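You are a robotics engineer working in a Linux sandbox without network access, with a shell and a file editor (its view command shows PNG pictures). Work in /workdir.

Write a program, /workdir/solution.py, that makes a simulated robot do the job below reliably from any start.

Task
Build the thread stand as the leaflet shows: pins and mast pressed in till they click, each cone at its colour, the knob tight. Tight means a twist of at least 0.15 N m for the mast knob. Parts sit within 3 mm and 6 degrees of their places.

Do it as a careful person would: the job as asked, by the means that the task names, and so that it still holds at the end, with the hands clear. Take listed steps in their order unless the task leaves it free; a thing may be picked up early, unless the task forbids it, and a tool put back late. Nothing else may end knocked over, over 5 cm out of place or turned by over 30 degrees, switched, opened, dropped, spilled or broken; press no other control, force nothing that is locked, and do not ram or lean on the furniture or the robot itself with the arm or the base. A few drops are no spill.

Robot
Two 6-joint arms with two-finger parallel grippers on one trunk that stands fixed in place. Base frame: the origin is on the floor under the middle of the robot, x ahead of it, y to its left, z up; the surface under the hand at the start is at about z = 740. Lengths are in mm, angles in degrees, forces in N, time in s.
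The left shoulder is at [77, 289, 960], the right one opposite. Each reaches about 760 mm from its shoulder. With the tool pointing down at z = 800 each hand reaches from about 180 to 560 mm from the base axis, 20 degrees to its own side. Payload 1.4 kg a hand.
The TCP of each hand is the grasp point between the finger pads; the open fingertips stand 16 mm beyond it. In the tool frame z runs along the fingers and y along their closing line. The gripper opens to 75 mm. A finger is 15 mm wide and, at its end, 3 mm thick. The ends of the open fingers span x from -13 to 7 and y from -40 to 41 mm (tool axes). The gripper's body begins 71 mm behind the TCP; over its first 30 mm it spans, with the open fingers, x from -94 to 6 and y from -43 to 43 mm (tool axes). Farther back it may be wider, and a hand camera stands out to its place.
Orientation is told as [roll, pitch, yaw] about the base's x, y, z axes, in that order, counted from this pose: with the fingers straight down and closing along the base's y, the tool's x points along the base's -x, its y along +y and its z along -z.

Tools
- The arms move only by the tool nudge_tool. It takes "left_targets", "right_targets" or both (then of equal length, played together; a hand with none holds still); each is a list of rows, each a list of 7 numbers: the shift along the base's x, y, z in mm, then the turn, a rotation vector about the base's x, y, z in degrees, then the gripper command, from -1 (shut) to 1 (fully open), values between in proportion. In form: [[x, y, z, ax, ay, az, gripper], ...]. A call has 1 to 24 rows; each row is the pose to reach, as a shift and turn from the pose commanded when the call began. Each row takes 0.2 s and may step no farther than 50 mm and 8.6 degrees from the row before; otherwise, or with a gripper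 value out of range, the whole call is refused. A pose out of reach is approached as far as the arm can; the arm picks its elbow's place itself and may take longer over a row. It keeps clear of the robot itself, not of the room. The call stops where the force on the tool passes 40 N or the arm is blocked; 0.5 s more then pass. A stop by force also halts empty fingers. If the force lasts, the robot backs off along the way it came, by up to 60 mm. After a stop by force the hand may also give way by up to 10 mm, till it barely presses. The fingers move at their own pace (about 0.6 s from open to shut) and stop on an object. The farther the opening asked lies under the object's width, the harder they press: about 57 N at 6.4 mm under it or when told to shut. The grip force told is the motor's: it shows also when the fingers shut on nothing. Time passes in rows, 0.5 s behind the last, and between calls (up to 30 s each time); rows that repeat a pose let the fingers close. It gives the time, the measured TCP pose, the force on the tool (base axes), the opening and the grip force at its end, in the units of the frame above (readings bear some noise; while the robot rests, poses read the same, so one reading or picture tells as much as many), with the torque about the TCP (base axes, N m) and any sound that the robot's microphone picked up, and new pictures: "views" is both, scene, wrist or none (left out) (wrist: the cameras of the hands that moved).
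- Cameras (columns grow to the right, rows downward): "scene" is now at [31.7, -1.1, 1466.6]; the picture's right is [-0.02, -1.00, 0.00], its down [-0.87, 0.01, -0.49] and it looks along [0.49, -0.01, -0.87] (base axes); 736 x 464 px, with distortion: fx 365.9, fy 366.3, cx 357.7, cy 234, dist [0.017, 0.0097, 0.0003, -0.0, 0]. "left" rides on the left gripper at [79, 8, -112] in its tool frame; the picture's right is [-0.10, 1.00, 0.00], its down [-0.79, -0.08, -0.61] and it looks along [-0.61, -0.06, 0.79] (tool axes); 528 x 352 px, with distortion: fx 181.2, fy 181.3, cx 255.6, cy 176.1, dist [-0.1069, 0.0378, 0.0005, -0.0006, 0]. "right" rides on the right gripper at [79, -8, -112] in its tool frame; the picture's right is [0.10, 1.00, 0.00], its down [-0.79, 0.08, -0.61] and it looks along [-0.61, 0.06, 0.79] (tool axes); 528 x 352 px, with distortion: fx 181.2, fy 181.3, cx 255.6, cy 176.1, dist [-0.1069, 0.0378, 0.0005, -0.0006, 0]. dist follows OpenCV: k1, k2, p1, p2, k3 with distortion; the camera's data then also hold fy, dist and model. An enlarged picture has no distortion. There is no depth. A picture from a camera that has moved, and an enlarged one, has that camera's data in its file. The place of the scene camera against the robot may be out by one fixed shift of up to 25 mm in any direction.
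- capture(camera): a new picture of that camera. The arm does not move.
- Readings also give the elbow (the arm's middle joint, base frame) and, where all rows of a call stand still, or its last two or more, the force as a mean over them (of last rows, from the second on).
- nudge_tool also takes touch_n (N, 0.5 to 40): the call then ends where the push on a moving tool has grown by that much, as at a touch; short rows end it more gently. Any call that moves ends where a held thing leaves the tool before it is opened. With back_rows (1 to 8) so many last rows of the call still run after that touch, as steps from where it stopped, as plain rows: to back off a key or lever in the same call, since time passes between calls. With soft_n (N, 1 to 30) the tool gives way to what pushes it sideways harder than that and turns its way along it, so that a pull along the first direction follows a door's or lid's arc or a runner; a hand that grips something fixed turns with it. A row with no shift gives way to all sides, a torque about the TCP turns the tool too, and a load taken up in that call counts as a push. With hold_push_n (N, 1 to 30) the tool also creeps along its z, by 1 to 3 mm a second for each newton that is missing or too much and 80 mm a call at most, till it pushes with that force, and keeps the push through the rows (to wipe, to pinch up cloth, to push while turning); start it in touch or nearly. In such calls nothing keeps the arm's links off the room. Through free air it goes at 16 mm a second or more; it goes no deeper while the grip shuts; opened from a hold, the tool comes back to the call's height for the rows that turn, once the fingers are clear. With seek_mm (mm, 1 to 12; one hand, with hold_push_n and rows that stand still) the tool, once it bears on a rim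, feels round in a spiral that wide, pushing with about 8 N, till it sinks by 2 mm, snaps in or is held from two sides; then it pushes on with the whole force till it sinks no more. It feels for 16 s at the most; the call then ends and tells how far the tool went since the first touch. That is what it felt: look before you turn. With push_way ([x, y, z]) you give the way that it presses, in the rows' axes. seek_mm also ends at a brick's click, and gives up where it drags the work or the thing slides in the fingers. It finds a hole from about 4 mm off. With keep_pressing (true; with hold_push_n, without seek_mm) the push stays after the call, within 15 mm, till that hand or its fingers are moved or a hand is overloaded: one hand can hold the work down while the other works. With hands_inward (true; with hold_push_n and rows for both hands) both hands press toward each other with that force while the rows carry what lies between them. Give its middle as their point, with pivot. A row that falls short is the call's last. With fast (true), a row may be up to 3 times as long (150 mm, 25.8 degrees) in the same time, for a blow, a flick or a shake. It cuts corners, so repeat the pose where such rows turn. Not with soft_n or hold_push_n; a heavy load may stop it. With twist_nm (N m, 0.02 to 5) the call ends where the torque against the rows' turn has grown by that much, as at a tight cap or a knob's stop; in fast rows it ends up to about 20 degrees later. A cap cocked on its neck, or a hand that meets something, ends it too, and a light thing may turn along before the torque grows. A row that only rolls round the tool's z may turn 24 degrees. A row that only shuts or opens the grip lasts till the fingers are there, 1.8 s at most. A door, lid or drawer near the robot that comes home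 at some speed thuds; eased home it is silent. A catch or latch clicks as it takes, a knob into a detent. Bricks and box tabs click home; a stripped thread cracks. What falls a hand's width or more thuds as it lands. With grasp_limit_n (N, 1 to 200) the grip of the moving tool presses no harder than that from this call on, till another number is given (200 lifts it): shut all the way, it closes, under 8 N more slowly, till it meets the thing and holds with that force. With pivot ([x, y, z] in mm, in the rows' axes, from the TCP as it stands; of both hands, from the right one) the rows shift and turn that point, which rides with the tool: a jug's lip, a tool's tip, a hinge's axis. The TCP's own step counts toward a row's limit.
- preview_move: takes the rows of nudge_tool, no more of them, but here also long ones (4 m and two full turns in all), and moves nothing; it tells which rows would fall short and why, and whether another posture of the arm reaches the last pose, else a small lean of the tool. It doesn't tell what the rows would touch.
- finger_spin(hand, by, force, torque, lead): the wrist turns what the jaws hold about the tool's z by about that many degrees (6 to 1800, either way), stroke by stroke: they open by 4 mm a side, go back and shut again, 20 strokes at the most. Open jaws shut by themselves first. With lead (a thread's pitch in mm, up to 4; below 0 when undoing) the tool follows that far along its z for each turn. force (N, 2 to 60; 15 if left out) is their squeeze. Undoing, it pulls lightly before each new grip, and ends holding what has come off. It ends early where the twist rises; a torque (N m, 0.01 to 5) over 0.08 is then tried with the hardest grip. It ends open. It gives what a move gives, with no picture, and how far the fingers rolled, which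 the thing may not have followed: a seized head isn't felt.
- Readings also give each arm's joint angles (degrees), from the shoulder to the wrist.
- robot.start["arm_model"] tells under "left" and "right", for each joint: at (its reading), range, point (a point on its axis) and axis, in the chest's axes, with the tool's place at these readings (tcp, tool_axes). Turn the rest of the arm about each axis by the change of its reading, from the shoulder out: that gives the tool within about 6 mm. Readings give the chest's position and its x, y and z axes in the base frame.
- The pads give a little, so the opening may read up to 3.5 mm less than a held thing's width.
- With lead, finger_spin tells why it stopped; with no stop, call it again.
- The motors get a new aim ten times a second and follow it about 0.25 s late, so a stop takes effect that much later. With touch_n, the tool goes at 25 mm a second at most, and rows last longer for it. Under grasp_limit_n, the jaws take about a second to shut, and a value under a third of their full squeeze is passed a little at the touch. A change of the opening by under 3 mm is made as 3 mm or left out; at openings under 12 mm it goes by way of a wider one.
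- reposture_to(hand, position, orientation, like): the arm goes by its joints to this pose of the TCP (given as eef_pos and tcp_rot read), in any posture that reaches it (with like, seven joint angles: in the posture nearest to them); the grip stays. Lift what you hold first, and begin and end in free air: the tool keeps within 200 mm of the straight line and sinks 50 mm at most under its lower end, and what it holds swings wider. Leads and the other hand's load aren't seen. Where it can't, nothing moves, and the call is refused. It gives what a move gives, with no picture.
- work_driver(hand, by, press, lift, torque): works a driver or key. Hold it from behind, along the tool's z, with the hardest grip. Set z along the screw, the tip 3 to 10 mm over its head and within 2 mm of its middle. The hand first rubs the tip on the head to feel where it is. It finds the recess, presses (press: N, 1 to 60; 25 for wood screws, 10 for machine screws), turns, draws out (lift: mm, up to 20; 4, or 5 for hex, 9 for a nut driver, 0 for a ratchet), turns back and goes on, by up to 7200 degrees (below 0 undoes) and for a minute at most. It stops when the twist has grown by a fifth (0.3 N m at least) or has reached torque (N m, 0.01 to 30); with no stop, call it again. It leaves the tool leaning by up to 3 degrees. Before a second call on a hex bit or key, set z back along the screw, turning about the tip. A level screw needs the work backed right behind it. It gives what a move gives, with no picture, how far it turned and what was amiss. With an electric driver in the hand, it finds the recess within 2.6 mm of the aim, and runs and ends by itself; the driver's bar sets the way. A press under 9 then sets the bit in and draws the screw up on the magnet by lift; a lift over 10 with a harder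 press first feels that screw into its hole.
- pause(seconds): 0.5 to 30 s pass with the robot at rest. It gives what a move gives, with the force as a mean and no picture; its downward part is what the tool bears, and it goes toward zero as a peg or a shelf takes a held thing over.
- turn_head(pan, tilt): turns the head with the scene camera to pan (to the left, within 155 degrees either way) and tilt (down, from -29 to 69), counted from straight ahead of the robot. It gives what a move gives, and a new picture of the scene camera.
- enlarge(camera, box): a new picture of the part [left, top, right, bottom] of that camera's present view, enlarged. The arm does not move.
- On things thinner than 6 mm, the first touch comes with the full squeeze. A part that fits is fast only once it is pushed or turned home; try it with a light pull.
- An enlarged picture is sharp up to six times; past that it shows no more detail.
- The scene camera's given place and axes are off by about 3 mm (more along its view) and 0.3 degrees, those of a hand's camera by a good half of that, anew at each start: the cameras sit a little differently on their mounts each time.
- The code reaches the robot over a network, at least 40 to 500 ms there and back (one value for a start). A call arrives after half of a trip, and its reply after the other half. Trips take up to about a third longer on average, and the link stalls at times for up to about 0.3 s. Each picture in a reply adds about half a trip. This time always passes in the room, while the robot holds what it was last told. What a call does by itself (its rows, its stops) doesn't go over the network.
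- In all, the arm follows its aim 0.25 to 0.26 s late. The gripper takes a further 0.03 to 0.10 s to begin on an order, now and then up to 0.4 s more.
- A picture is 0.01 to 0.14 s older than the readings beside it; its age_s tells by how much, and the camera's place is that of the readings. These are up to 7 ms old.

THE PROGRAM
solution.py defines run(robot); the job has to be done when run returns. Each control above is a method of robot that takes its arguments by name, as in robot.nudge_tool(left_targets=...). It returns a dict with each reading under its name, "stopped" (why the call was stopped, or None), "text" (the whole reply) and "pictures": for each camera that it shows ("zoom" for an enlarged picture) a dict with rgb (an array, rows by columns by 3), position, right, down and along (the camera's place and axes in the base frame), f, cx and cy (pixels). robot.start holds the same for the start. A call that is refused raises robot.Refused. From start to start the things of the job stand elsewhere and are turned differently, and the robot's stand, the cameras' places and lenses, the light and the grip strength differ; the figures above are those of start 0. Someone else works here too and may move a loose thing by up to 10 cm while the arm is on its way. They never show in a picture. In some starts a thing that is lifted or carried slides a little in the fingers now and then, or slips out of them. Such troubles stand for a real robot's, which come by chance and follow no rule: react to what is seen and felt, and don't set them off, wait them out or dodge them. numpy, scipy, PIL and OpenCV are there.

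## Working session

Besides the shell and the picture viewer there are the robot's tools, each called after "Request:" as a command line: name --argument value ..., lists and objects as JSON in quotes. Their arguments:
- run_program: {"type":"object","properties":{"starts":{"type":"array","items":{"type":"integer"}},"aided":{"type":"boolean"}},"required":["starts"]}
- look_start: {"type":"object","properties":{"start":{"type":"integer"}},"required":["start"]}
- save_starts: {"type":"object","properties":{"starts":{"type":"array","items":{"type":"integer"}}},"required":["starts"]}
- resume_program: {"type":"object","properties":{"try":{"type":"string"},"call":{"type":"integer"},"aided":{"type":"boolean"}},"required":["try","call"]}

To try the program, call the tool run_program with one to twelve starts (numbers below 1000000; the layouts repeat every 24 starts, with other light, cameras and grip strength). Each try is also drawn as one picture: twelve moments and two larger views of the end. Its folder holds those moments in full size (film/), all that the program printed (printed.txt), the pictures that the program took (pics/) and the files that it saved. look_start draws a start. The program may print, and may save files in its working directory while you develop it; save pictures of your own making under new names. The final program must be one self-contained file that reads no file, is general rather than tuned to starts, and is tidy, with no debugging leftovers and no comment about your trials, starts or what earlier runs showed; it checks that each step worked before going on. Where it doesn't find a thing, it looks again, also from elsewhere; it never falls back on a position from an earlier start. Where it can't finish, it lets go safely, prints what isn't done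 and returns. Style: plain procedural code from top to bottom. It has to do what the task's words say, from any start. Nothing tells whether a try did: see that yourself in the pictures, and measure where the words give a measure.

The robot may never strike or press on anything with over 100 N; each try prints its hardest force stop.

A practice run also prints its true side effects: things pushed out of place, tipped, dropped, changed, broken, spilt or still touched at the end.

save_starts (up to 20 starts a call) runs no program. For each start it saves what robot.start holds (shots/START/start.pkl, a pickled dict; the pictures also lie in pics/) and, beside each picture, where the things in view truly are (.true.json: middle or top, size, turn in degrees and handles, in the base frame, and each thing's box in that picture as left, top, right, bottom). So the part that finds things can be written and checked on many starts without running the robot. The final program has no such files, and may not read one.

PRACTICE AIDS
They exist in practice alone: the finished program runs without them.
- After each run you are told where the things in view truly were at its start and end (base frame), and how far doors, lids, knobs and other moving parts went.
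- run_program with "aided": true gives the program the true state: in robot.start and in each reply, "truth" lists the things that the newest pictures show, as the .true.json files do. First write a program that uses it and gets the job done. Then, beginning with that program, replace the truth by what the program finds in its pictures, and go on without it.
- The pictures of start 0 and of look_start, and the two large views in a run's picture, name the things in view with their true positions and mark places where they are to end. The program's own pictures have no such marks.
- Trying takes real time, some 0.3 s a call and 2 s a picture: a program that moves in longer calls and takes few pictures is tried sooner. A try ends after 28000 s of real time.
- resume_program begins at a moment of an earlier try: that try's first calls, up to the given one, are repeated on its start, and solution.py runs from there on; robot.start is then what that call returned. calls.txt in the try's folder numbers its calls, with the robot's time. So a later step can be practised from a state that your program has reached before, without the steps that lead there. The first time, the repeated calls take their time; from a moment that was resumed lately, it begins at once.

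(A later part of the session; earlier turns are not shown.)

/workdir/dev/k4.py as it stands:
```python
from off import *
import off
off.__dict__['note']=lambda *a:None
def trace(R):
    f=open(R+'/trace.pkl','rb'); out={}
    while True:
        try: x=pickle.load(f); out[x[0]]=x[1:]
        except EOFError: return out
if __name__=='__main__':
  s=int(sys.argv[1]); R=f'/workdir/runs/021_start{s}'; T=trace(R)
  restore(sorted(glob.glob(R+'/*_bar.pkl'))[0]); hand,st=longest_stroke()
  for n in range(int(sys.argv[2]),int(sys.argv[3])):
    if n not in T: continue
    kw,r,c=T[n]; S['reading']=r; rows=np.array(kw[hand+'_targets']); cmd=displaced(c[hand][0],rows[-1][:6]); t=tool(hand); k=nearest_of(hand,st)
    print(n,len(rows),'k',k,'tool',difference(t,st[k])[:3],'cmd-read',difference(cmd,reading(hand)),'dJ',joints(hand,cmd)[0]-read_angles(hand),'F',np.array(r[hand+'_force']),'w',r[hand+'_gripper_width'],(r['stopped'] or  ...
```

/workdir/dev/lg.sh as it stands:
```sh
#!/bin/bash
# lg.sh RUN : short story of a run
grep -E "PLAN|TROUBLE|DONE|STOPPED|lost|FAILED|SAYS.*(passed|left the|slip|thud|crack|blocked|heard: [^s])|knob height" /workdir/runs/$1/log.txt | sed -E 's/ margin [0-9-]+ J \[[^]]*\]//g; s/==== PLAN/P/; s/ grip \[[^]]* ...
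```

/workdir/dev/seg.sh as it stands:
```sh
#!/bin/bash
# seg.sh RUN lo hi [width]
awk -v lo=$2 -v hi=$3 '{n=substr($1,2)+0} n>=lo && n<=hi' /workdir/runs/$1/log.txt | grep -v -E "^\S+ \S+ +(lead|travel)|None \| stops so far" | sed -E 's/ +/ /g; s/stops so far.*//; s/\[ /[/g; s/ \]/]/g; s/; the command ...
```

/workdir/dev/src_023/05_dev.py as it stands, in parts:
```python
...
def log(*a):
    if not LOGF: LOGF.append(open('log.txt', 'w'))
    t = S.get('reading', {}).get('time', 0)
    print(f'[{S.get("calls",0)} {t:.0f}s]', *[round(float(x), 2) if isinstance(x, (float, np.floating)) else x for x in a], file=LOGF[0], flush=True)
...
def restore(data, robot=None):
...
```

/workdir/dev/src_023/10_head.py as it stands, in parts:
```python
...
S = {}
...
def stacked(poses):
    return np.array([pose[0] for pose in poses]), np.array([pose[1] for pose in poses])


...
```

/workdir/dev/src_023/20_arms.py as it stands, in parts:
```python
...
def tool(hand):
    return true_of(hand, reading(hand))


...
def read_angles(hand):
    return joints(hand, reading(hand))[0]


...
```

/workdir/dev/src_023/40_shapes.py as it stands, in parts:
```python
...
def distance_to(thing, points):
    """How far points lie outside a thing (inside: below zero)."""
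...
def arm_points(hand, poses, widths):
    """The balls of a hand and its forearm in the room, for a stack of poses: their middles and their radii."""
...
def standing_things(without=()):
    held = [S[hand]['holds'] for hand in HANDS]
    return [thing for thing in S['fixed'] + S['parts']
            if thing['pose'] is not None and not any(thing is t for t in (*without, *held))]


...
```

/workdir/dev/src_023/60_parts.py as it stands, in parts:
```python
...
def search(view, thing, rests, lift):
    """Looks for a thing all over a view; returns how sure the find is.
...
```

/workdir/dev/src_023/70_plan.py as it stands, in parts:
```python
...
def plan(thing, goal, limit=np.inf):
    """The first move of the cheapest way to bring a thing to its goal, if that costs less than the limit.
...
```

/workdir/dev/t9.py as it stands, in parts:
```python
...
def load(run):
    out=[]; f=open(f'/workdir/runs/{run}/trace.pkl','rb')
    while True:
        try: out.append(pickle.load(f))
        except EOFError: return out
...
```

View /tmp/m.png

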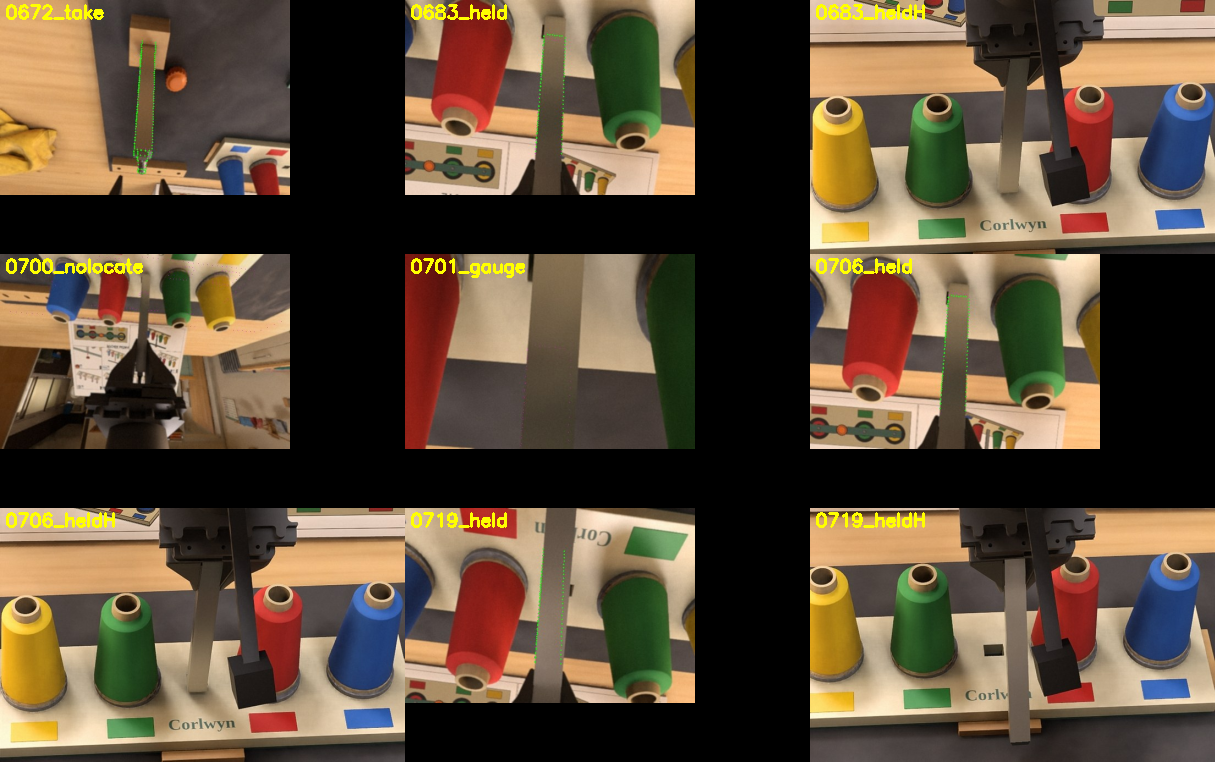

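```bash
cd /workdir/dev; python3 - <<'EOF'
import glob,re,numpy as np
for f in sorted(glob.glob('/workdir/runs/0[12]*_start*/log.txt')):
    run=f.split('/')[3]
    if int(run[:3])<17: continue
    first=True; out=[]
    for l in open(f):
        if 'PLAN' in l: first=True
        m=re.match(r'\[(\d+) \d+s\] held (\w+) \[([^\]]*)\] ([\d.]+) ev (\S+)',l)
        if m:
            d=np.array(m[3].split(),float)
            if first and (np.linalg.norm(d[:3])>4.5 or float(m[4])<.5): out.append(f"{m[1]}:{m[2]}({d[0]:.0f},{d[2]:.0f},r{d[4]:.0f})s{m[4]}")
            first=False
        if 'left the tool' in l and 'SAYS' in l: out.append('SLIP'+l.split()[0])
    print(run,*out)
EOF
for s in 55 56 67 68 52 39 85; do echo == $s; ./lg.sh 023_start$s 150 | grep -v -E "DONE|\] P |locate FAILED"; done
```

```text
017_start13
018_start13
019_start13
020_start19
020_start20
020_start37 SLIP[531 SLIP[805
020_start4 SLIP[896 SLIP[959
020_start7 SLIP[1039
020_start8 SLIP[439 SLIP[832
021_start28
021_start31 SLIP[200
021_start32
021_start43
021_start44 166:pin(5,2,r2)s0.96
021_start61
022_start61
023_start39
023_start45 SLIP[486 SLIP[501 628:yellow(-4,-8,r25)s0.9 917:mast(-2,5,r-2)s0.67
023_start52
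023_start55
023_start56 SLIP[542
023_start67 253:disc(-4,-2,r-1)s0.9
023_start68
023_start85 484:green(6,-8,r9)s0.55 506:yellow(4,-4,r4)s0.67
== 55
[1147 1707s] knob height 0.92 0.65
== 56
[418 561s] stopped in row 7 (right hand): the arm was blocked (forearm on something outside); the commanded pose is now the measured one | the right f
[419 562s] stopped in row 11 (right hand): the arm was blocked (forearm on something outside); the commanded pose is now the measured one | the right 
[419 565s] TROUBLE the fingers met something above the holder
[435 590s] stopped in row 6 (right hand): the arm was blocked (forearm on something outside); the commanded pose is now the measured one | the right f
[436 592s] stopped in row 10 (right hand): the arm was blocked (forearm on something outside); the commanded pose is now the measured one | the right 
[436 595s] TROUBLE the fingers met something above the holder
[542 755s] stopped in row 5 (left hand): the held thing left the tool; the commanded pose is now the measured one | hardest press of base, trunk or ar
[542 757s] TROUBLE the left hand was stopped on its way: stopped in row 5 (left hand): the held thing left the tool; the commanded pose is now the mea
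[984 1448s] knob height 0.91 0.48
== 67
[633 997s] TROUBLE the knob is not where it was
[760 1137s] TROUBLE the knob does not go into its place
[1027 1648s] knob height 0.95 0.44
== 68
[928 1411s] knob height 0.91 0.22
== 52
[950 1473s] knob height 0.93 0.43
== 39
[373 517s] TROUBLE the holder is not where it was
[381 534s] TROUBLE the holder is not where it was
[389 553s] TROUBLE the holder is not where it was
[397 571s] TROUBLE the holder is not where it was
[904 1418s] knob height 0.84 1.56
== 85
[885 1554s] knob height 0.89 0.92
```

```bash
cd /workdir/dev; grep -h -E "SAYS" ../runs/023_start56/log.txt | grep -E "^\[(418|419|435|436|542) " | cut -c1-700; ./seg.sh 023_start56 410 480 200 | grep -E "PLAN|TROUBLE|take|settle|DONE"; echo; ./lg.sh 023_start67 170 | tail -12; echo;  ./lg.sh 023_start39 170 | sed -n 18,40p
```

```text
[418 561s]   SAYS nudge_tool stopped in row 7 (right hand): the arm was blocked (forearm on something outside); the commanded pose is now the measured one | the right forearm leant on something, up to 45 N | hardest press of base, trunk or arm so far: 45 N | stops so far: 1
[419 562s]   SAYS nudge_tool stopped in row 11 (right hand): the arm was blocked (forearm on something outside); the commanded pose is now the measured one | the right forearm leant on something, up to 45 N | hardest press of base, trunk or arm so far: 45 N | stops so far: 2
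[435 590s]   SAYS nudge_tool stopped in row 6 (right hand): the arm was blocked (forearm on something outside); the commanded pose is now the measured one | the right forearm leant on something, up to 44 N | hardest press of base, trunk or arm so far: 45 N | stops so far: 3
[436 592s]   SAYS nudge_tool stopped in row 10 (right hand): the arm was blocked (forearm on something outside); the commanded pose is now the measured one | the right forearm leant on something, up to 43 N | hardest press of base, trunk or arm so far: 45 N | stops so far: 4
[542 755s]   SAYS nudge_tool stopped in row 5 (left hand): the held thing left the tool; the commanded pose is now the measured one | hardest press of base, trunk or arm so far: 45 N | stops so far: 4
[411 552s] take holder [0.1 0.1 0.1 0.1 -0.1 -0.] 0.8 ev 0.56 w 39.0
[417 561s] settle 6 [0.6 0.9 0.] -0.5 [0.2 0.5 0.4]
[419 565s] say TROUBLE the fingers met something above the holder
[425 575s] ==== PLAN holder 17.41 from [-187. -179. -5.] LYING to [-1. -122. 5.] last grip [-6. 0. 23.5] tilt 53 margin 35 J [-21. 22. 148. -4. 37. -68.] > tilt 45 margin 46 J [-9. 54. 88. 30. 44. 103
[429 583s] take holder [-0.1 0.2 0.1 0.2 -0.2 0.1] 0.78 ev 0.55 w 39.0
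[434 590s] settle 5 [-0.7 0.5 0.] -0.16 [0.3 0.6 0.]
[436 595s] say TROUBLE the fingers met something above the holder
[442 604s] ==== PLAN holder 18.71 from [-187. -179. -5.] LYING to [-1. -122. 5.] last grip [-10.8 -0. 24.3] tilt 38 margin 39 J [-28. 30. 146. 0. 50. 98.] > tilt 60 margin 103 J [7. 34. 130. -44. 82. 
[445 610s] take holder [0.4 -0.1 0. -0. 1.3 0.1] 0.97 ev 1.0 w 38.0
[445 610s] settle 0 [1.4 1. 0.] -1.35 [0.6 0.7 0.6]
[448 615s] settle 2 [0.8 -0.6 0.] 0.04 [0.2 -0.1 0.8]
[461 633s] settle 3 [-0.1 0.1 0.] 1.01 [0.7 0.2 -0.4]
[471 647s] say DONE holder [2. 0.5 0.]
[476 647s] ==== PLAN red 7.98 from [-23. 240. -18.] up to [-0. -52. 5.] last grip [-2.2 -2.2 49.6] tilt 45 margin 31 J [44. 64. 57. 14. 87. 2.] > tilt 45 margin 162 J [18. 33. 109. -7. 90. 5.] cpu 54
[480 659s] take red [1. 1.5 2.1 0.6 0.1 0.] 0.71 ev 0.84 w 54.5

[539 868s] DONE green [ 0.5 -2. -0. ]
[541 868s] P mast right 7.26 from [-188. -311. -18.] up to [ 0. 0. -12.] last tilt 30 > tilt 30
[577 923s] DONE mast [-0.2 0.1 0.1]
[579 923s] P bar right 14.04 from [-170. 9. -10.] up to [ 0. 0. 148.] last tilt 35 > tilt 35
[628 991s] DONE bar [ 0.5 0.6 -0. ]
[630 991s] P knob right 9.6 from [-128. -115. -18.] up to [ 0. 0. 162.] last tilt 38 > tilt 38
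[633 997s] TROUBLE the knob is not where it was
[638 1005s] P knob right 11.86 from [-109. -169. -18.] up to [ 0. 0. 162.] last tilt 38 > tilt 38
[760 1137s] TROUBLE the knob does not go into its place
[774 1155s] P knob right 11.98 from [-107. -170. -17.] up to [ 0. 0. 162.] last tilt 31 > tilt 30
[804 1198s] DONE knob [ 0.9 0.2 -0. ]
[1027 1648s] knob height 0.95 0.44

[315 423s] P holder right 8.37 from [-105. -370. -18.] up to [ -0. 122. 5.] last tilt 30 > tilt 30
[345 469s] DONE holder [ 1.9 -0.3 0. ]
[345 469s] P holder right 8.74 from [-174. -234. -18.] up to [-0. 52. 5.] last tilt 15 > tilt 15
[370 508s] DONE holder [ 1. -0.5 0. ]
[370 508s] P holder right 14.4 from [-138. -378. -15.] LYING to [ 0. -52. 5.] last tilt 38 > tilt 60
[372 517s] locate FAILED
[373 517s] TROUBLE the holder is not where it was
[378 525s] P holder right 17.71 from [-138. -379. -15.] LYING to [ 0. -52. 5.] last tilt 38 > tilt 60
[380 534s] locate FAILED
[381 534s] TROUBLE the holder is not where it was
[386 542s] P holder right 21.25 from [-137. -380. -15.] LYING to [ 0. -52. 5.] last tilt 41 > tilt 60
[388 553s] locate FAILED
[389 553s] TROUBLE the holder is not where it was
[394 562s] P holder right 19.96 from [-136. -382. -15.] LYING to [ 0. -52. 5.] last tilt 46 > tilt 52
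[397 571s] TROUBLE the holder is not where it was
[402 579s] P holder right 26.45 from [ 83. -400. -16.] LYING to [-164. -205. -4.] VIA tilt 15 > tilt 1
[404 587s] locate FAILED
[428 627s] P holder right 13.8 from [-163. -204. -5.] LYING to [ 0. -52. 5.] last tilt 53 > tilt 45
[455 670s] DONE holder [ 0.8 -0.2 0. ]
[465 680s] P holder right 8.7 from [-155. -395. -29.] up to [ 0. -122. 5.] last tilt 22 > tilt 23
[467 683s] locate FAILED
[495 718s] DONE holder [ 0.9 -0.8 0. ]
[500 718s] P red right 7.8 from [-25. 240. -18.] up to [ 0. -52. 5.] last tilt 38 > tilt 38
```

```bash
cd /workdir/dev; cat > k5.py <<'EOF'
from k4 import *
R='/workdir/runs/023_start56'; T=trace(R)
for pk,cs in (('0411',(417,418,419)),('0429',(434,435,436))):
    restore(R+f'/{pk}_take.pkl')
    for c in cs:
        kw,r,cm=T[c]; S['reading']=r; h='right'; p=stacked([tool(h)])
        pts,rad=arm_points(h,p,[39.])
        print(c,'J',read_angles(h),'tool',tool(h)[0],'F',r['right_force'],'elbow',r['right_elbow'],'forearm',pts[0,-5:].round().tolist())
        for t in standing_things():
            d=distance_to(t,pts[0])-rad
            if d.min()<30: print('     ',t['kind'],t['pose'][0],'gap',d.min().round(1),'ball',d.argmin()-len(d),pts[0,d.argmin()])
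EOF
python3 k5.py; grep -E "^\[(41[1-9]) " ../runs/023_start56/log.txt | cut -c1-250; ls ../runs/023_start56/film; python3 -c "
import pickle; st=pickle.load(open('/workdir/shots/8/start.pkl','rb')); print(st['arm_model']['right'])"
```

```text
417 J [-20.9  14.4 147.5   2.9  37.1 -68.2] tool [ 354.7 -294.6  795.8] F [1.2, 1.7, 4.6] elbow [140.1, -330.9, 1215.9] forearm [[204.0, -349.0, 1131.0], [228.0, -359.0, 1088.0], [253.0, -368.0, 1045.0], [278.0, -378.0, 1003.0], [296.0, -385.0, 931.0]]
      mast [ 363.5 -404.2  751. ] gap 20.8 ball -18 [ 359.4 -364.4  842.9]
      holder [ 368.1 -273.4  764.4] gap 15.4 ball -164 [ 343.6 -275.8  782.1]
418 J [-20.5  18.7 148.3 -14.2  37.  -67.7] tool [ 393.7 -306.7  791.8] F [-0.7, 0.8, 1.5] elbow [158.1, -336.9, 1210.1] forearm [[215.0, -352.0, 1121.0], [236.0, -360.0, 1076.0], [257.0, -368.0, 1031.0], [278.0, -376.0, 986.0], [310.0, -388.0, 920.0]]
      mat [485.3 -94.  740. ] gap 19.8 ball -10 [ 321.9 -432.4  789.8]
      block [ 363.4 -404.3  751. ] gap 10.4 ball -10 [ 321.9 -432.4  789.8]
      mast [ 363.5 -404.2  751. ] gap 9.9 ball -1 [ 310.2 -388.2  920. ]
      holder [ 368.1 -273.4  764.4] gap 10.2 ball -163 [ 383.1 -287.4  774.5]
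419 J [-21.2  20.5 148.2 -19.1  36.9 -67.7] tool [ 404.1 -314.5  790.6] F [-3.2, 1.1, 4.1] elbow [165.1, -341.0, 1207.0] forearm [[218.0, -356.0, 1117.0], [238.0, -364.0, 1071.0], [258.0, -371.0, 1025.0], [278.0, -379.0, 980.0], [313.0, -393.0, 916.0]]
      mat [485.3 -94.  740. ] gap 17.1 ball -10 [ 331.  -439.4  787.1]
      block [ 363.4 -404.3  751. ] gap 5.6 ball -10 [ 331.  -439.4  787.1]
      mast [ 363.5 -404.2  751. ] gap 4.9 ball -13 [ 322.9 -381.8  905.9]
      holder [ 368.1 -273.4  764.4] gap 21.1 ball -159 [ 388.4 -299.2  776.1]
434 J [-20.7  14.7 147.1   3.2  37.2 -68.6] tool [ 355.9 -294.2  795.4] F [1.1, 1.9, 4.7] elbow [141.0, -331.0, 1215.1] forearm [[205.0, -349.0, 1131.0], [230.0, -359.0, 1088.0], [255.0, -368.0, 1045.0], [280.0, -378.0, 1002.0], [298.0, -384.0, 931.0]]
      mast [ 363.5 -404.2  751. ] gap 21.4 ball -18 [ 361.  -363.8  842.7]
      holder [ 368.3 -273.5  764.5] gap 14.4 ball -164 [ 344.8 -275.5  781.7]
435 J [-20.6  18.2 147.4 -11.7  36.9 -68.5] tool [ 393.2 -307.3  793.8] F [-1.7, 0.6, 3.3] elbow [156.2, -335.9, 1211.2] forearm [[214.0, -353.0, 1123.0], [236.0, -361.0, 1078.0], [259.0, -369.0, 1034.0], [281.0, -378.0, 989.0], [311.0, -389.0, 923.0]]
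      mat [485.3 -94.  740. ] gap 22.4 ball -10 [ 322.  -433.3  792.4]
      block [ 363.4 -404.3  751. ] gap 12.1 ball -10 [ 322.  -433.3  792.4]
      mast [ 363.5 -404.2  751. ] gap 8.9 ball -13 [ 320.2 -378.1  912.5]
      holder [ 368.3 -273.5  764.5] gap 10.9 ball -163 [ 382.3 -288.   776.6]
436 J [-21.   20.1 147.5 -17.3  36.9 -68.6] tool [ 405.5 -314.2  792.5] F [-3.5, 0.6, 3.2] elbow [164.0, -339.8, 1208.0] forearm [[219.0, -356.0, 1118.0], [239.0, -364.0, 1073.0], [260.0, -372.0, 1028.0], [281.0, -380.0, 982.0], [315.0, -393.0, 918.0]]
      mat [485.3 -94.  740. ] gap 19.7 ball -10 [ 333.7 -439.9  789.7]
      block [ 363.4 -404.3  751. ] gap 6.0 ball -10 [ 333.7 -439.9  789.7]
      mast [ 363.5 -404.2  751. ] gap 3.0 ball -13 [ 324.9 -381.7  908.2]
      holder [ 368.3 -273.5  764.5] gap 22.6 ball -159 [ 389.7 -299.2  778. ]
[411 552s] take holder [ 0.1  0.1  0.1  0.1 -0.1 -0. ] 0.8 ev 0.56 w 39.0
[412 552s]   SAYS nudge_tool None | the right forearm leant on something, up to 6 N
[413 554s]   SAYS nudge_tool None | the right forearm leant on something, up to 11 N
[414 556s]   SAYS nudge_tool None | the right forearm leant on something, up to 14 N
[415 557s]   SAYS nudge_tool None | the right forearm leant on something, up to 19 N
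[416 558s]   SAYS nudge_tool None | the right forearm leant on something, up to 19 N
[417 560s]   SAYS nudge_tool None | the right forearm leant on something, up to 19 N
[417 561s] settle right 6 [0.6 0.9 0. ] -0.5 [0.2 0.5 0.4]
[418 561s]   SAYS nudge_tool stopped in row 7 (right hand): the arm was blocked (forearm on something outside); the commanded pose is now the measured one | the right forearm leant on something, up to 45 N | hardest press of base, trunk or arm so far
[419 562s]   SAYS nudge_tool stopped in row 11 (right hand): the arm was blocked (forearm on something outside); the commanded pose is now the measured one | the right forearm leant on something, up to 45 N | hardest press of base, trunk or arm so fa
[419 565s] say TROUBLE the fingers met something above the holder
00_0s.png
01_55s.png
02_101s.png
03_149s.png
04_238s.png
05_340s.png
06_523s.png
07_721s.png
08_889s.png
09_1039s.png
10_1281s.png
11_1449s.png
{'at': [-39.45, 3.7, 0.0, 102.83, 73.35, 90.48, -39.02], 'range': [[-148.0, 173.0], [-88.0, 118.0], [0.0, 0.0], [2.0, 175.0], [-88.0, 88.0], [2.0, 178.0], [-118.0, 118.0]], 'point': [[60.0, -300.0, -40.9], [75.5, -312.7, 0.0], [75.5, -312.7, 0.0], [88.6, -323.5, 263.5], [283.1, -483.6, 251.3], [313.8, -508.8, 177.4], [283.1, -484.0, 142.0]], 'axis': [[0.0, 0.0, 1.0], [0.6354, 0.7721, 0.0], [0.0, 0.0, 0.0], [0.6354, 0.7721, 0.0], [0.6354, 0.7721, 0.0], [-0.7721, 0.6354, -0.0023], [-0.0035, -0.0079, -1.0]], 'slides': [False, False, False, False, False, False, False], 'tcp': [238.7, -484.7, 11.1], 'tool_axes': [[-1.0, 0.0075, 0.0035], [0.0075, 0.9999, -0.0079], [-0.0035, -0.0079, -1.0]]}
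```

```bash
cd /workdir/runs; grep -c "leant" 02[013]_*/log.txt | grep -v ":0"; grep -h "leant" 02[013]_*/log.txt | sed -E 's/.*\| (the [a-z]+ [a-z ]+ leant on [a-z ]+), up to ([0-9]+).*/\1/' | sort | uniq -c; grep -h SAYS 02[013]_*/log.txt | sed -E 's/^\[[^]]*\] +SAYS //; s/[0-9.]+/N/g; s/(left|right)/X/g; s/\| (stops so far|hardest press).*//' | sort | uniq -c | sort -rn | head -30
```

```text
023_start56/log.txt:21
     21 the right forearm leant on something
   1535 nudge_tool None 
     86 nudge_tool None | heard: snap
     80 nudge_tool stopped in row N (X hand): the force on the tool changed by as much as was asked; the commanded pose now lies on the row's line, as far along as the tool got | 
     30 nudge_tool stopped in row N (X hand): the force on the tool changed by as much as was asked; the commanded pose now lies on the row's line, as far along as the tool got | X hand out of reach, approached as far as the arm can: row N (row N: the arm would meet the robot's body; short by N mm and N degrees)
     22 nudge_tool stopped in row N (X hand): the force on the tool changed by as much as was asked; the commanded pose now lies on the row's line, as far along as the tool got 
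     19 nudge_tool stopped in row N (X hand): the torque grew by the amount asked; the commanded pose is now the measured one | 
     10 nudge_tool None | the X forearm leant on something, up to N N 
      9 nudge_tool stopped in row N (X hand): it sank and bears again, or is held from two sides; the commanded pose is now the measured one | the X tool went since the first touch: [N, N, -N]
      7 nudge_tool None | the X forearm leant on something, up to N N
      6 nudge_tool stopped in row N (X hand): the force on the tool passed its limit at N N (the readings are from after the stop); the commanded pose is now the measured one 
      6 nudge_tool stopped in row N (X hand): the arm was blocked; the commanded pose is now the measured one 
      5 nudge_tool stopped in row N (X hand): the held thing X the tool; the commanded pose is now the measured one | 
      5 nudge_tool None | the X tool went since the first touch: [-N, N, -N] 
      5 nudge_tool None | heard: snap 
      4 nudge_tool stopped in row N (X hand): the arm was blocked (forearm on something outside); the commanded pose is now the measured one | the X forearm leant on something, up to N N 
      4 nudge_tool None | the X tool went since the first touch: [N, N, -N]
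      3 nudge_tool stopped in row N (X hand): the held thing X the tool; the commanded pose is now the measured one | heard: thud
      3 nudge_tool stopped in row N (X hand): the held thing X the tool; the commanded pose is now the measured one 
      3 nudge_tool stopped in row N (X hand): it sank and bears again, or is held from two sides; the commanded pose is now the measured one | the X tool went since the first touch: [N, N, -N] | heard: snap
      3 nudge_tool None | the X tool went since the first touch: [N, N, -N] 
      3 nudge_tool None | the X tool went since the first touch: [-N, N, -N]
      2 nudge_tool stopped in row N (X hand): it sank and bears again, or is held from two sides; the commanded pose is now the measured one | the X tool went since the first touch: [N, N, -N] 
      2 nudge_tool None | the X tool went since the first touch: [N, -N, N]
      2 nudge_tool None | X hand out of reach, approached as far as the arm can: row N (row N: joint N at its end (N is at the shoulder); short by N mm and N degrees)
      1 nudge_tool stopped in row N (X hand): the torque grew by the amount asked; the commanded pose is now the measured one 
      1 nudge_tool None | the X tool went since the first touch: [N, -N, -N]
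      1 nudge_tool None | the X tool went since the first touch: [-N, N, N]
      1 nudge_tool None | X hand out of reach, approached as far as the arm can: row N (row N: the arm would meet the robot's body; short by N mm and N degrees)
      1 nudge_tool None | X hand out of reach, approached as far as the arm can: row N (row N: joint N, N at its end (N is at the shoulder); short by N mm and N degrees) 
```

```bash
cd /workdir/dev; R=../runs/023_start39; ls $R | grep -E "^03(6[6-9]|7[0-9]|9[0-9])|^046" | grep jpg | tr '\n' ' '; ./seg.sh 023_start39 365 380 200;  ./seg.sh 023_start39 455 466 200; grep -E "found holder|inspect holder" $R/log.txt | head -20
```

```text
0370_inspect.jpg 0370_survey.jpg 0372_nolocate.jpg 0373_take.jpg 0378_inspect.jpg 0378_survey.jpg 0394_inspect.jpg 0394_survey.jpg 0397_take.jpg 0463_hunt.jpg 0465_survey.jpg 0467_nolocate.jpg 0468_take.jpg [370 508s] say inspect holder 0.79 0.96 [1. -0.5 0. 0. -0.1 -0.] True
[370 508s] say DONE holder [1. -0.5 0.]
[370 508s] ==== PLAN holder 14.4 from [-138. -378. -15.] LYING to [0. -52. 5.] last grip [-10.8 0. 24.3] tilt 38 margin 99 J [-58. 40. 125. 18. 54. 85.] > tilt 60 margin 77 J [17. 31. 136. -47. 80. -6
[372 517s] locate [0.1 1. 0.2 0. 0. -0.] 0.58 15
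[372 517s] locate WIDE [2.7 3.4 -1.2 -0.3 -0.4 -0.5] 0.96 26
[372 517s] locate FAILED
[373 517s] take holder [0. 0. 0. 0. 0. 0.] 0.33 ev 0.15 w 36.8
[373 517s] say TROUBLE the holder is not where it was
[378 525s] say inspect holder 0.71 0.43 [-0.2 -1. 0. 0.1 0.1 -1.] False
[378 525s] ==== PLAN holder 17.71 from [-138. -379. -15.] LYING to [0. -52. 5.] last grip [-10.8 0. 24.3] tilt 38 margin 96 J [-58. 41. 126. 16. 54. 86.] > tilt 60 margin 77 J [17. 32. 136. -47. 80. -
[380 534s] locate [-0.1 0.8 0.2 0. 0. -0.] 0.5 13
[380 534s] locate WIDE [2.7 3.3 -1.1 -0.2 -0.3 -0.6] 1.0 27
[380 534s] locate FAILED
[455 670s] say inspect holder 0.77 0.96 [0.8 -0.2 0. 0. -0.1 0.] True
[455 670s] say DONE holder [0.8 -0.2 0.]
[455 670s] say HUNT holder
[457 674s] locate [0.4 1.1 0.7 0.2 -0.1 -0.1] 0.42 32
[457 674s] locate WIDE [-2. -0.5 0.1 0.7 -1.5 -0.4] 1.0 85
[458 674s] found holder 0.96 [-156. -395. -29.] [0. 0. 1.]
[459 674s] found holder 0.0
[461 676s] locate [-0.1 -0.1 0.3 0. -0. -0.1] 0.51 32
[461 676s] locate WIDE [-1.5 -1.4 -0.8 0.4 -1. -0.4] 1.0 63
[462 676s] found holder 0.9 [-155. -395. -29.] [0. -0. 1.]
[463 676s] found holder 0.9 [-155. -395. -29.] [0. 0. 1.]
[465 680s] ==== PLAN holder 8.7 from [-155. -395. -29.] up to [0. -122. 5.] last grip [0.1 -0.4 21.4] tilt 22 margin 82 J [-42. 54. 85. 61. 81. 31.] > tilt 23 margin 60 J [-1. 56. 71. 60. 71. 73.] cpu
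[9 8s] found holder 1.06 [-105. -370.  -18.] [-0.  0.  1.]
[9 8s] found holder 1.04 [  83. -400.  -15.] [-0.  -1.  -0.1]
[9 8s] found holder 0.97 [-174. -234.  -18.] [-0.  0.  1.]
[9 8s] found holder 0.91 [-155. -394.  -29.] [0. 0. 1.]
[312 423s] say inspect holder 1.05 0.98 [ 0.2 -0.1 -0.  -0.  -0.  -0. ] False
[313 423s] say inspect holder 0.81 0.86 [ 0.   0.2 -0.  -0.1  0.3 -1.7] False
[314 423s] say inspect holder 0.93 0.98 [ 0.3  0.  -0.  -0.  -0.1 -0. ] False
[315 423s] say inspect holder 0.46 0.94 [ 0.3 -0.1  0.  -0.1  0.   0. ] False
[315 423s] found holder 0.72 [-138. -378.  -15.] [-0.8 -0.6 -0.1]
[345 469s] say inspect holder 0.78 0.93 [ 1.9 -0.3  0.   0.1 -0.1  0. ] True
[370 508s] say inspect holder 0.79 0.96 [ 1.  -0.5  0.   0.  -0.1 -0. ] True
[378 525s] say inspect holder 0.71 0.43 [-0.2 -1.   0.   0.1  0.1 -1. ] False
[386 542s] say inspect holder 0.8 0.64 [ 0.6 -1.1 -0.   0.2  0.2 -2. ] False
[394 562s] say inspect holder 0.74 0.54 [ 1.2 -1.4 -0.   0.5  0.4 -4.3] False
[402 579s] say inspect holder 0.67 0.46 [-0.1 -2.1 -0.   0.6  0.3 -4.8] False
[402 579s] found holder 0.75 [-137. -381.  -15.] [-0.8 -0.5 -0.1]
[428 627s] say inspect holder 1.07 0.98 [ 1.1  0.7 -0.  -0.1  0.4  2.4] False
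[455 670s] say inspect holder 0.77 0.96 [ 0.8 -0.2  0.   0.  -0.1  0. ] True
[458 674s] found holder 0.96 [-156. -395.  -29.] [0. 0. 1.]
[459 674s] found holder 0.0
```

```bash
cd /workdir/dev; R=../runs/023_start39; python3 mont.py /tmp/m.png 3 0.6 $R/0315_inspect.jpg $R/0370_survey.jpg $R/0373_take.jpg $R/0378_inspect.jpg $R/0397_take.jpg $R/0463_hunt.jpg; cat mont.py | head -20
```

```text
import sys,cv2,numpy as np
def mont(files,cols,out,scale=1.0,labels=None):
    ims=[]
    for i,f in enumerate(files):
        im=cv2.imread(f) if isinstance(f,str) else f.copy()
        if scale!=1: im=cv2.resize(im,None,fx=scale,fy=scale,interpolation=cv2.INTER_AREA if scale<1 else cv2.INTER_CUBIC)
        if labels: cv2.putText(im,str(labels[i]),(5,18),0,0.6,(0,255,255),2)
        ims.append(im)
    h=max(i.shape[0] for i in ims);w=max(i.shape[1] for i in ims)
    rows=(len(ims)+cols-1)//cols
    M=np.zeros((rows*h,cols*w,3),np.uint8)
    for i,im in enumerate(ims):
        M[i//cols*h:i//cols*h+im.shape[0],i%cols*w:i%cols*w+im.shape[1]]=im
    cv2.imwrite(out,M)
if __name__=='__main__':
    mont(sys.argv[4:],int(sys.argv[2]),sys.argv[1],float(sys.argv[3]),[f.split('/')[-1][:-4] for f in sys.argv[4:]])
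```

View /tmp/m.png

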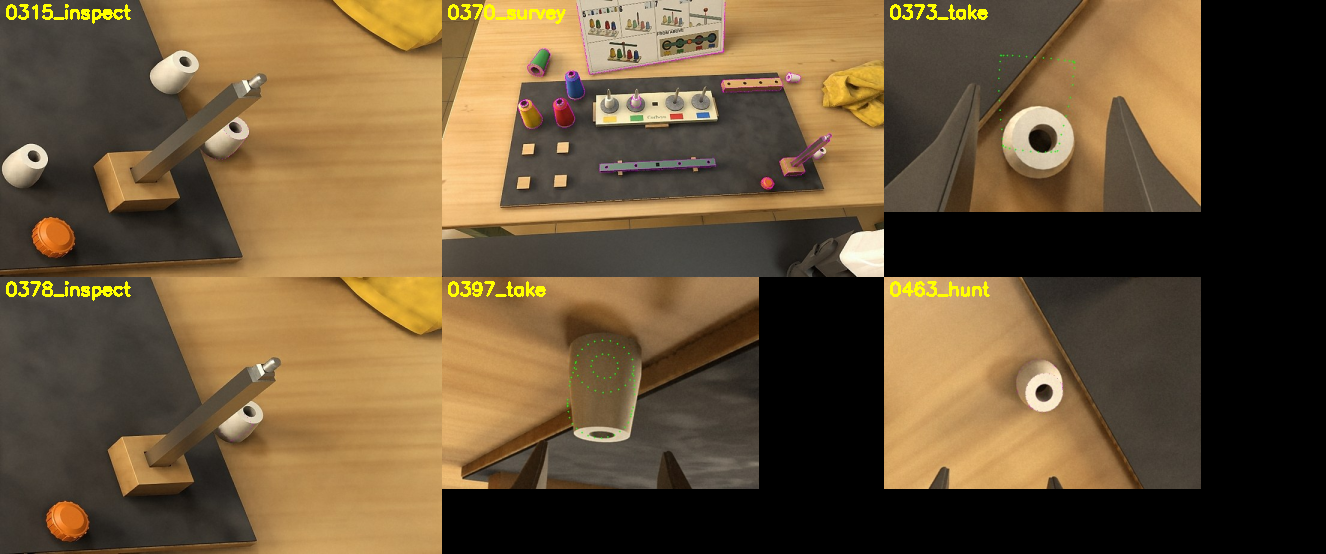

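```bash
cd /workdir/dev; ./seg.sh 023_start67 638 804 170 | grep -v -E "locate|say head|dipped" | head -70;  R=../runs/023_start67; ls $R | grep -E "^0(6[4-9]|7[0-9]|80)" | grep jpg | tr '\n' ' '
```

```text
[638 1005s] say inspect knob -0.32 0.0 [0. 0. 0. 0. 0. 0.] False
[638 1005s] found knob 0.98 [-109. -169. -18.] [-0. -0. 1.]
[638 1005s] ==== PLAN knob 11.86 from [-109. -169. -18.] up to [0. 0. 162.] last grip [2.4 -4.1 21.7] tilt 38 margin 39 J [-10. 67. 65. 75. 62. 40.] > tilt 38 margin 19 J
[641 1010s] take knob [-0.3 -0. 1. 0.2 -0.6 -0.] 0.6 ev 0.92 w 39.4
[642 1012s] settle 1 [1.3 0.4 0.] 0.36 [0.9 -0.7 -0.6]
[644 1016s] settle 1 [-0.2 0.6 0.] 1.54 [0.5 -0. -0.2]
[645 1018s] shut miss [0.2 -0.6 -1.4 -0.1 -0.2 0.] F [1.1, -0.2, 0.1] w 24.2 g 18.5
[651 1024s] held knob [-0.2 0.9 -0.5 -0.1 6.5 -0.1] 0.7 ev 1.0 w 24.2
[651 1024s] say offer 0 0
[658 1034s] settle 5 [-0.2 -0.2 0.] -0.52 [-0.7 -0.2 0.4]
[661 1035s] held knob [-0.2 0. -1. -0. -1.1 -0.1] 0.73 ev 0.5 w 24.2
[661 1035s] say dip [-0. -0.6 -2.5] read [-0.2 -1.3 -0.9] tilt 0.72 [-5.7, -1.6, 2.7]
[666 1039s] held knob [-0.4 -0.1 -0.4 -0.1 -0.7 -0.] 0.68 ev 0.84 w 24.2
[666 1039s] say offer 0 0
[674 1051s] settle 6 [-0.2 -0.6 0.] -1.75 [0.4 0.1 -0.4]
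[677 1052s] held knob [-1.6 -0.1 -1.4 -0.1 -5.2 -0.] 0.72 ev 0.67 w 24.2
[677 1052s] say dip [0. 1.2 1.2] read [0.8 -1.5 3.2] tilt 5.21 [-5.1, -2.8, 3.6]
[682 1056s] held knob [-1.5 0.1 -1.4 -0.1 -3.5 -0.] 0.73 ev 0.61 w 24.2
[682 1056s] say offer 1.5 0
[687 1064s] settle 3 [-0.4 -0. 0.] -0.94 [-0.1 0.2 0.1]
[690 1065s] held knob [0. 0.2 -0.2 -0.1 -0.9 -0.] 0.71 ev 0.69 w 24.2
[690 1065s] say dip [-0.6 -1.1 -2.8] read [0.5 -2. -0.5] tilt 1.07 [-3.7, -2.3, 3.5]
[695 1069s] held knob [0. -0.3 -0.5 -0. -0.6 -0.] 0.72 ev 0.64 w 24.2
[695 1069s] say offer -1.5 0
[703 1081s] settle 6 [-0.5 0.3 0.] -0.09 [-0.4 -0.4 0.3]
[706 1082s] held knob [0. 0.3 -0.1 -0. -0.4 -0.] 0.72 ev 0.62 w 24.2
[706 1082s] say dip [-1.2 -1. -2.9] read [-0.2 -1.3 -1.] tilt 1.2 [-2.4, -1.5, 3.6]
[711 1086s] held knob [0.4 -0. -0.2 0. -0. 0.] 0.74 ev 0.61 w 24.2
[711 1086s] say offer 0 1.3
[714 1091s] settle 1 [0.3 0.1 0.] 0.3 [-0.1 -0.4 -0.1]
[717 1092s] held knob [-0.6 0. -0.4 -0.2 -3.3 -0.1] 0.67 ev 0.6 w 24.2
[717 1092s] say dip [-0.4 -1.2 -2.9] read [0.7 -2.6 -1.8] tilt 1.79 [3.8, -3.2, 6.4]
[722 1096s] held knob [-0.7 0.1 -0.8 -0.1 -3.9 -0.1] 0.73 ev 0.59 w 24.2
[722 1096s] say offer 0 -1.3
[728 1105s] settle 4 [0.4 -0.8 0.] 0.12 [-0.5 0. -0.4]
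[731 1107s] held knob [-0.1 0.1 -0. -0.1 -0.4 -0.] 0.65 ev 0.57 w 24.2
[731 1107s] say dip [-1.4 -1.8 -3.2] read [-0.9 -1.1 -1.5] tilt 0.59 [-4.0, -0.4, 1.2]
[736 1110s] held knob [2.3 0.1 2.3 -0.1 9.7 -0.1] 0.7 ev 1.0 w 24.2
[736 1110s] say offer 2.8 0
[740 1116s] settle 2 [0.5 -0.4 0.] 0.86 [0.2 -0.3 0.4]
[743 1118s] held knob [0.5 0.2 0.1 -0. 1.1 -0.] 0.67 ev 0.57 w 24.2
[743 1118s] say dip [0.6 -1.2 -3.] read [1. -1. -1.4] tilt 1.3 [0.5, -0.6, 4.5]
[748 1122s] held knob [-0.4 -0.2 0.5 -0. 0.7 -0.] 0.66 ev 0.5 w 24.2
[748 1122s] say offer -2.8 0
[756 1133s] settle 6 [-0.2 -0.1 0.] -1.16 [0. -0.4 0.]
[759 1135s] held knob [1.1 0.3 -0.1 0. 0.5 0.] 0.66 ev 0.97 w 24.2
[759 1135s] say dip [-0.1 -2.2 -2.5] read [1.1 -1.8 0.5] tilt 2.71 [-2.8, -3.7, 7.4]
[760 1137s] say TROUBLE the knob does not go into its place
[760 1137s] say putting back [-108.9 -168.9 -17.]
[764 1141s] held knob [0.5 -0.2 -0.1 -0.1 -0.1 -0.1] 0.72 ev 1.0 w 24.2
[764 1141s] say offer 0 0
[768 1147s] settle 2 [-1.1 0.7 0.] 1.44 [0.8 0.7 -0.2]
[769 1148s] lowered miss [0.7 0. 0.6 -0.8 -0.8 0.3] F [1.8, -1.9, 4.1] w 24.2 g 18.6
[774 1155s] say inspect knob 0.97 0.73 [1.8 -1.2 0. 0.1 -0. 0.] False
[774 1155s] ==== PLAN knob 11.98 from [-107. -170. -17.] up to [0. 0. 162.] last grip [-7.7 0. 19.8] tilt 31 margin 103 J [7. 25. 131. -5. 93. 2.] > tilt 30 margin 36 J [
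[777 1160s] take knob [0.5 -0.4 -0.6 -0.2 0.3 0.] 0.73 ev 0.98 w 40.2
[778 1162s] settle 1 [1.4 0.5 0.] -0.71 [-0.3 -0.1 -0.5]
[782 1168s] settle 3 [-1.1 0.1 0.] -0.27 [-0.2 0.6 -0.4]
[783 1170s] shut miss [1.1 0. 0.2 0.2 -0.6 0.5] F [1.6, -0.1, -0.4] w 24.2 g 17.6
[789 1176s] held knob [-0.4 -0.2 1. 0.1 0.4 -0.1] 0.81 ev 0.9 w 24.2
[789 1176s] say offer 0 0
[795 1185s] settle 4 [0.1 0.3 0.] 1.57 [0.4 -0.5 -0.2]
[798 1187s] held knob [-0.3 0.2 0. 0.1 -1.1 -0.1] 0.75 ev 0.94 w 24.2
[798 1187s] say dip [-1.1 -0.8 2.2] read [-0.8 -0.2 3.5] tilt 0.23 [-4.9, -1.7, -0.9]
[804 1198s] say inspect knob 0.97 0.72 [0.9 0.2 -0. 0.1 0. -0.] False
[804 1198s] say DONE knob [0.9 0.2 -0.]
0641_take.jpg 0651_held.jpg 0651_heldH.jpg 0661_held.jpg 0666_held.jpg 0666_heldH.jpg 0677_held.jpg 0682_held.jpg 0682_heldH.jpg 0690_held.jpg 0695_held.jpg 0695_heldH.jpg 0706_held.jpg 0711_held.jpg 0711_heldH.jpg 0717_held.jpg 0722_held.jpg 0722_heldH.jpg 0731_held.jpg 0736_held.jpg 0736_heldH.jpg 0743_held.jpg 0748_held.jpg 0748_heldH.jpg 0759_held.jpg 0764_held.jpg 0764_heldH.jpg 0774_inspect.jpg 0774_survey.jpg 0777_take.jpg 0789_held.jpg 0789_heldH.jpg 0798_held.jpg 0804_inspect.jpg 0804_survey.jpg 0805_bar.jpg 
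```

```bash
cd /workdir/dev; R=../runs/023_start67; python3 mont.py /tmp/m.png 3 0.8 $R/0651_held.jpg $R/0661_held.jpg $R/0677_held.jpg $R/0690_held.jpg $R/0789_held.jpg $R/0798_held.jpg
```

```text
(no output)
```

View /tmp/m.png

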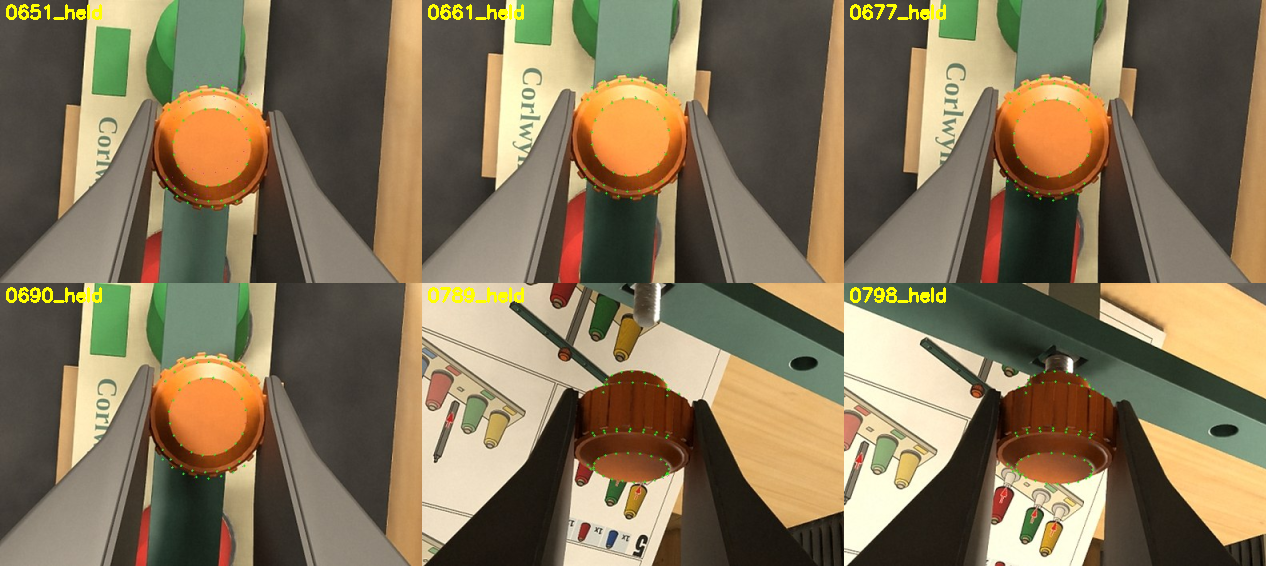

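```bash
cd /workdir/dev; python3 - <<'EOF'
import glob,re,numpy as np
deep=[]
for f in sorted(glob.glob('/workdir/runs/02[013]_start*/log.txt')):
    run=f.split('/')[3]; n=0; plan=None; last=None; t0=0
    for l in open(f):
        t=int(re.match(r'\[\d+ (\d+)s',l)[1]) if re.match(r'\[\d+ (\d+)s',l) else 0
        if 'PLAN' in l: plan=l.split()[4:6]; n+=1
        if ' shut ' in l: t0=t
        if 'left the tool' in l and 'SAYS' in l: print(run,'carry',n,plan,'t',t,'after shut',t-t0)
        m=re.search(r'press (\d+) \w+ at .*? miss \[([^\]]*)\]',l)
        if m: last=(int(m[1]),float(m[2].split()[2]))
        if 'press eased' in l and run>'021': deep.append((run[4:],plan[0],*last))
print(sorted(deep,key=lambda d:d[3])[:25]); print(len(deep),np.percentile([d[3] for d in deep],[25,50,75]))
EOF
./seg.sh 023_start45 875 935 190 | grep -v -E "say head|dipped"
```

```text
020_start37 carry 14 ['red', 'left'] t 762 after shut 1
020_start37 carry 21 ['knob', 'left'] t 1258 after shut 2
020_start4 carry 21 ['knob', 'right'] t 1323 after shut 0
020_start4 carry 21 ['knob', 'right'] t 1425 after shut 0
020_start7 carry 23 ['knob', 'right'] t 1548 after shut 0
020_start8 carry 14 ['holder', 'right'] t 644 after shut 2
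020_start8 carry 22 ['green', 'left'] t 1227 after shut 2
021_start31 carry 5 ['disc', 'right'] t 322 after shut 3
023_start45 carry 16 ['green', 'left'] t 737 after shut 2
023_start45 carry 17 ['yellow', 'left'] t 766 after shut 2
023_start56 carry 18 ['yellow', 'left'] t 755 after shut 1
[('start45', 'mast', 56, -56.8), ('start45', 'mast', 56, -54.0), ('start45', 'mast', 56, -52.9), ('start45', 'mast', 56, -50.3), ('start45', 'mast', 56, -46.9), ('start45', 'mast', 56, -32.2), ('start45', 'mast', 50, -31.3), ('start45', 'mast', 50, -28.2), ('start45', 'mast', 50, -21.1), ('start45', 'mast', 50, -18.3), ('start45', 'mast', 50, -16.0), ('start55', 'pin', 26, -7.3), ('start55', 'mast', 32, -7.0), ('start31', 'mast', 26, -6.1), ('start31', 'pin', 26, -6.0), ('start31', 'pin', 26, -5.9), ('start45', 'mast', 44, -5.5), ('start85', 'mast', 32, -5.1), ('start28', 'mast', 32, -5.0), ('start67', 'mast', 32, -5.0), ('start52', 'mast', 26, -4.6), ('start31', 'pin', 20, -4.5), ('start55', 'pin', 20, -4.5), ('start56', 'mast', 26, -4.5), ('start55', 'pin', 20, -4.4)]
79 [-4.8 -2.6 -1.3]
[875 1274s] say lost bar 0.79 0.23
[876 1274s] say inspect mast -0.11 0.04 [0.2 0.1 0. -0.2 0.2 -0.] False
[876 1274s] found mast 0.67 [-257. -318. -11.] [1. -0. 0.]
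[876 1274s] found bar 0.8 [-185. 10. -10.] [0. 0. 1.]
[876 1274s] say HUNT mast
[878 1282s] locate [0.8 0.7 0.2 0.2 -0.3 -0.2] 0.97 113
[879 1282s] found mast 0.68 [-174. -300. -11.] [1. -0. -0.]
[880 1282s] found mast 0.84 [-263. -300. -13.] [1. -0. -0.]
[882 1292s] ==== PLAN mast 18.28 from [-263. -300. -13.] LYING to [0. 0. -12.] last grip [-14. 0. 137.3] tilt 23 margin 33 J [-11. 66. 59. 77. 94. -16.] > tilt 68 margin 146 J [33. 26. 119. 
[884 1296s] locate [1.2 0.5 -1.2 0. -0.2 -0.2] 1.0 103
[885 1296s] take mast [2.2 -2.8 -2.1 -0.3 -1.2 0.3] 0.74 ev 0.63 w 26.4
[887 1299s] settle 2 [-0.7 0.4 0.] 1.43 [-0. 0.3 -0.1]
[890 1304s] settle 2 [0.1 0.2 0.] 0.72 [-0. 0.6 -0.1]
[891 1305s] shut miss [-2.2 1. -0.8 0.1 -0.4 0.] F [4.2, -1.3, 1.6] w 7.9 g 51.0
[891 1305s] say TROUBLE the mast is not between the fingers
[896 1312s] say inspect mast 0.15 0.32 [1. 1. 0.1 -0. 0.1 1.] False
[896 1312s] found mast 0.66 [-263. -319. -11.] [1. 0. -0.]
[896 1312s] say HUNT mast
[898 1320s] locate [0.6 0.1 0.2 0.1 -0.2 -0.1] 0.98 120
[899 1320s] found mast 0.77 [-22. -299. -11.] [-1. -0. 0.]
[900 1320s] found mast 0.78 [-269. -300. -13.] [1. 0. -0.]
[902 1330s] ==== PLAN mast 25.48 from [-269. -300. -13.] LYING to [0. 0. -12.] last grip [-13.8 -0. 135.5] tilt 15 margin 72 J [-11. 56. 77. 63. 93. -18.] > tilt 75 margin 126 J [34. 29. 124
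[904 1334s] locate [1.2 -0. -0.5 0.1 -0.2 -0.2] 0.98 120
[905 1334s] take mast [11.4 -2.4 -11.6 0.2 -9.4 -0.8] 0.77 ev 0.45 w 28.1
[908 1338s] settle 3 [0.7 0.6 0.] 0.27 [0.2 0.5 0.1]
[910 1342s] settle 1 [-0.6 -0.2 0.] 0.59 [0.1 0.1 -0.1]
[911 1343s] shut miss [0.4 -0.2 -0.6 0. -0.1 0.] F [-2.3, -0.2, 1.3] w 9.2 g 51.5
[916 1352s] locate [-0. -0.1 -0. -0.1 0. 0.] 0.8 4
[916 1352s] locate WIDE [0.3 -0.6 0.2 -0.3 -0.1 0.2] 1.0 6
[916 1352s] locate FAILED
[917 1352s] held mast [-1.7 3.1 5.3 -0.6 -2.1 0.2] 0.67 ev 0.92 w 9.2
[917 1352s] say offer 0 0
[919 1354s] locate [-0. -0.1 -0.1 -0.1 0. 0.] 0.67 4
[919 1354s] locate WIDE [0.5 -0.7 0.4 -0.4 -0.2 0.2] 1.0 6
[919 1354s] locate FAILED
[931 1370s] settle 11 [-1.6 -0.5 0.] -2.12 [-0.8 1.7 0.3]
[934 1373s] locate WIDE [0. 0. 0. 0.2 -4.5 -4.3] 0.0 0
[934 1373s] locate FAILED
[935 1373s] say dip [-12.1 -2.7 -5.6] read [-12.1 -2.7 -5.6] tilt 5.84 [-0.8, -1.6, 8.0]
```

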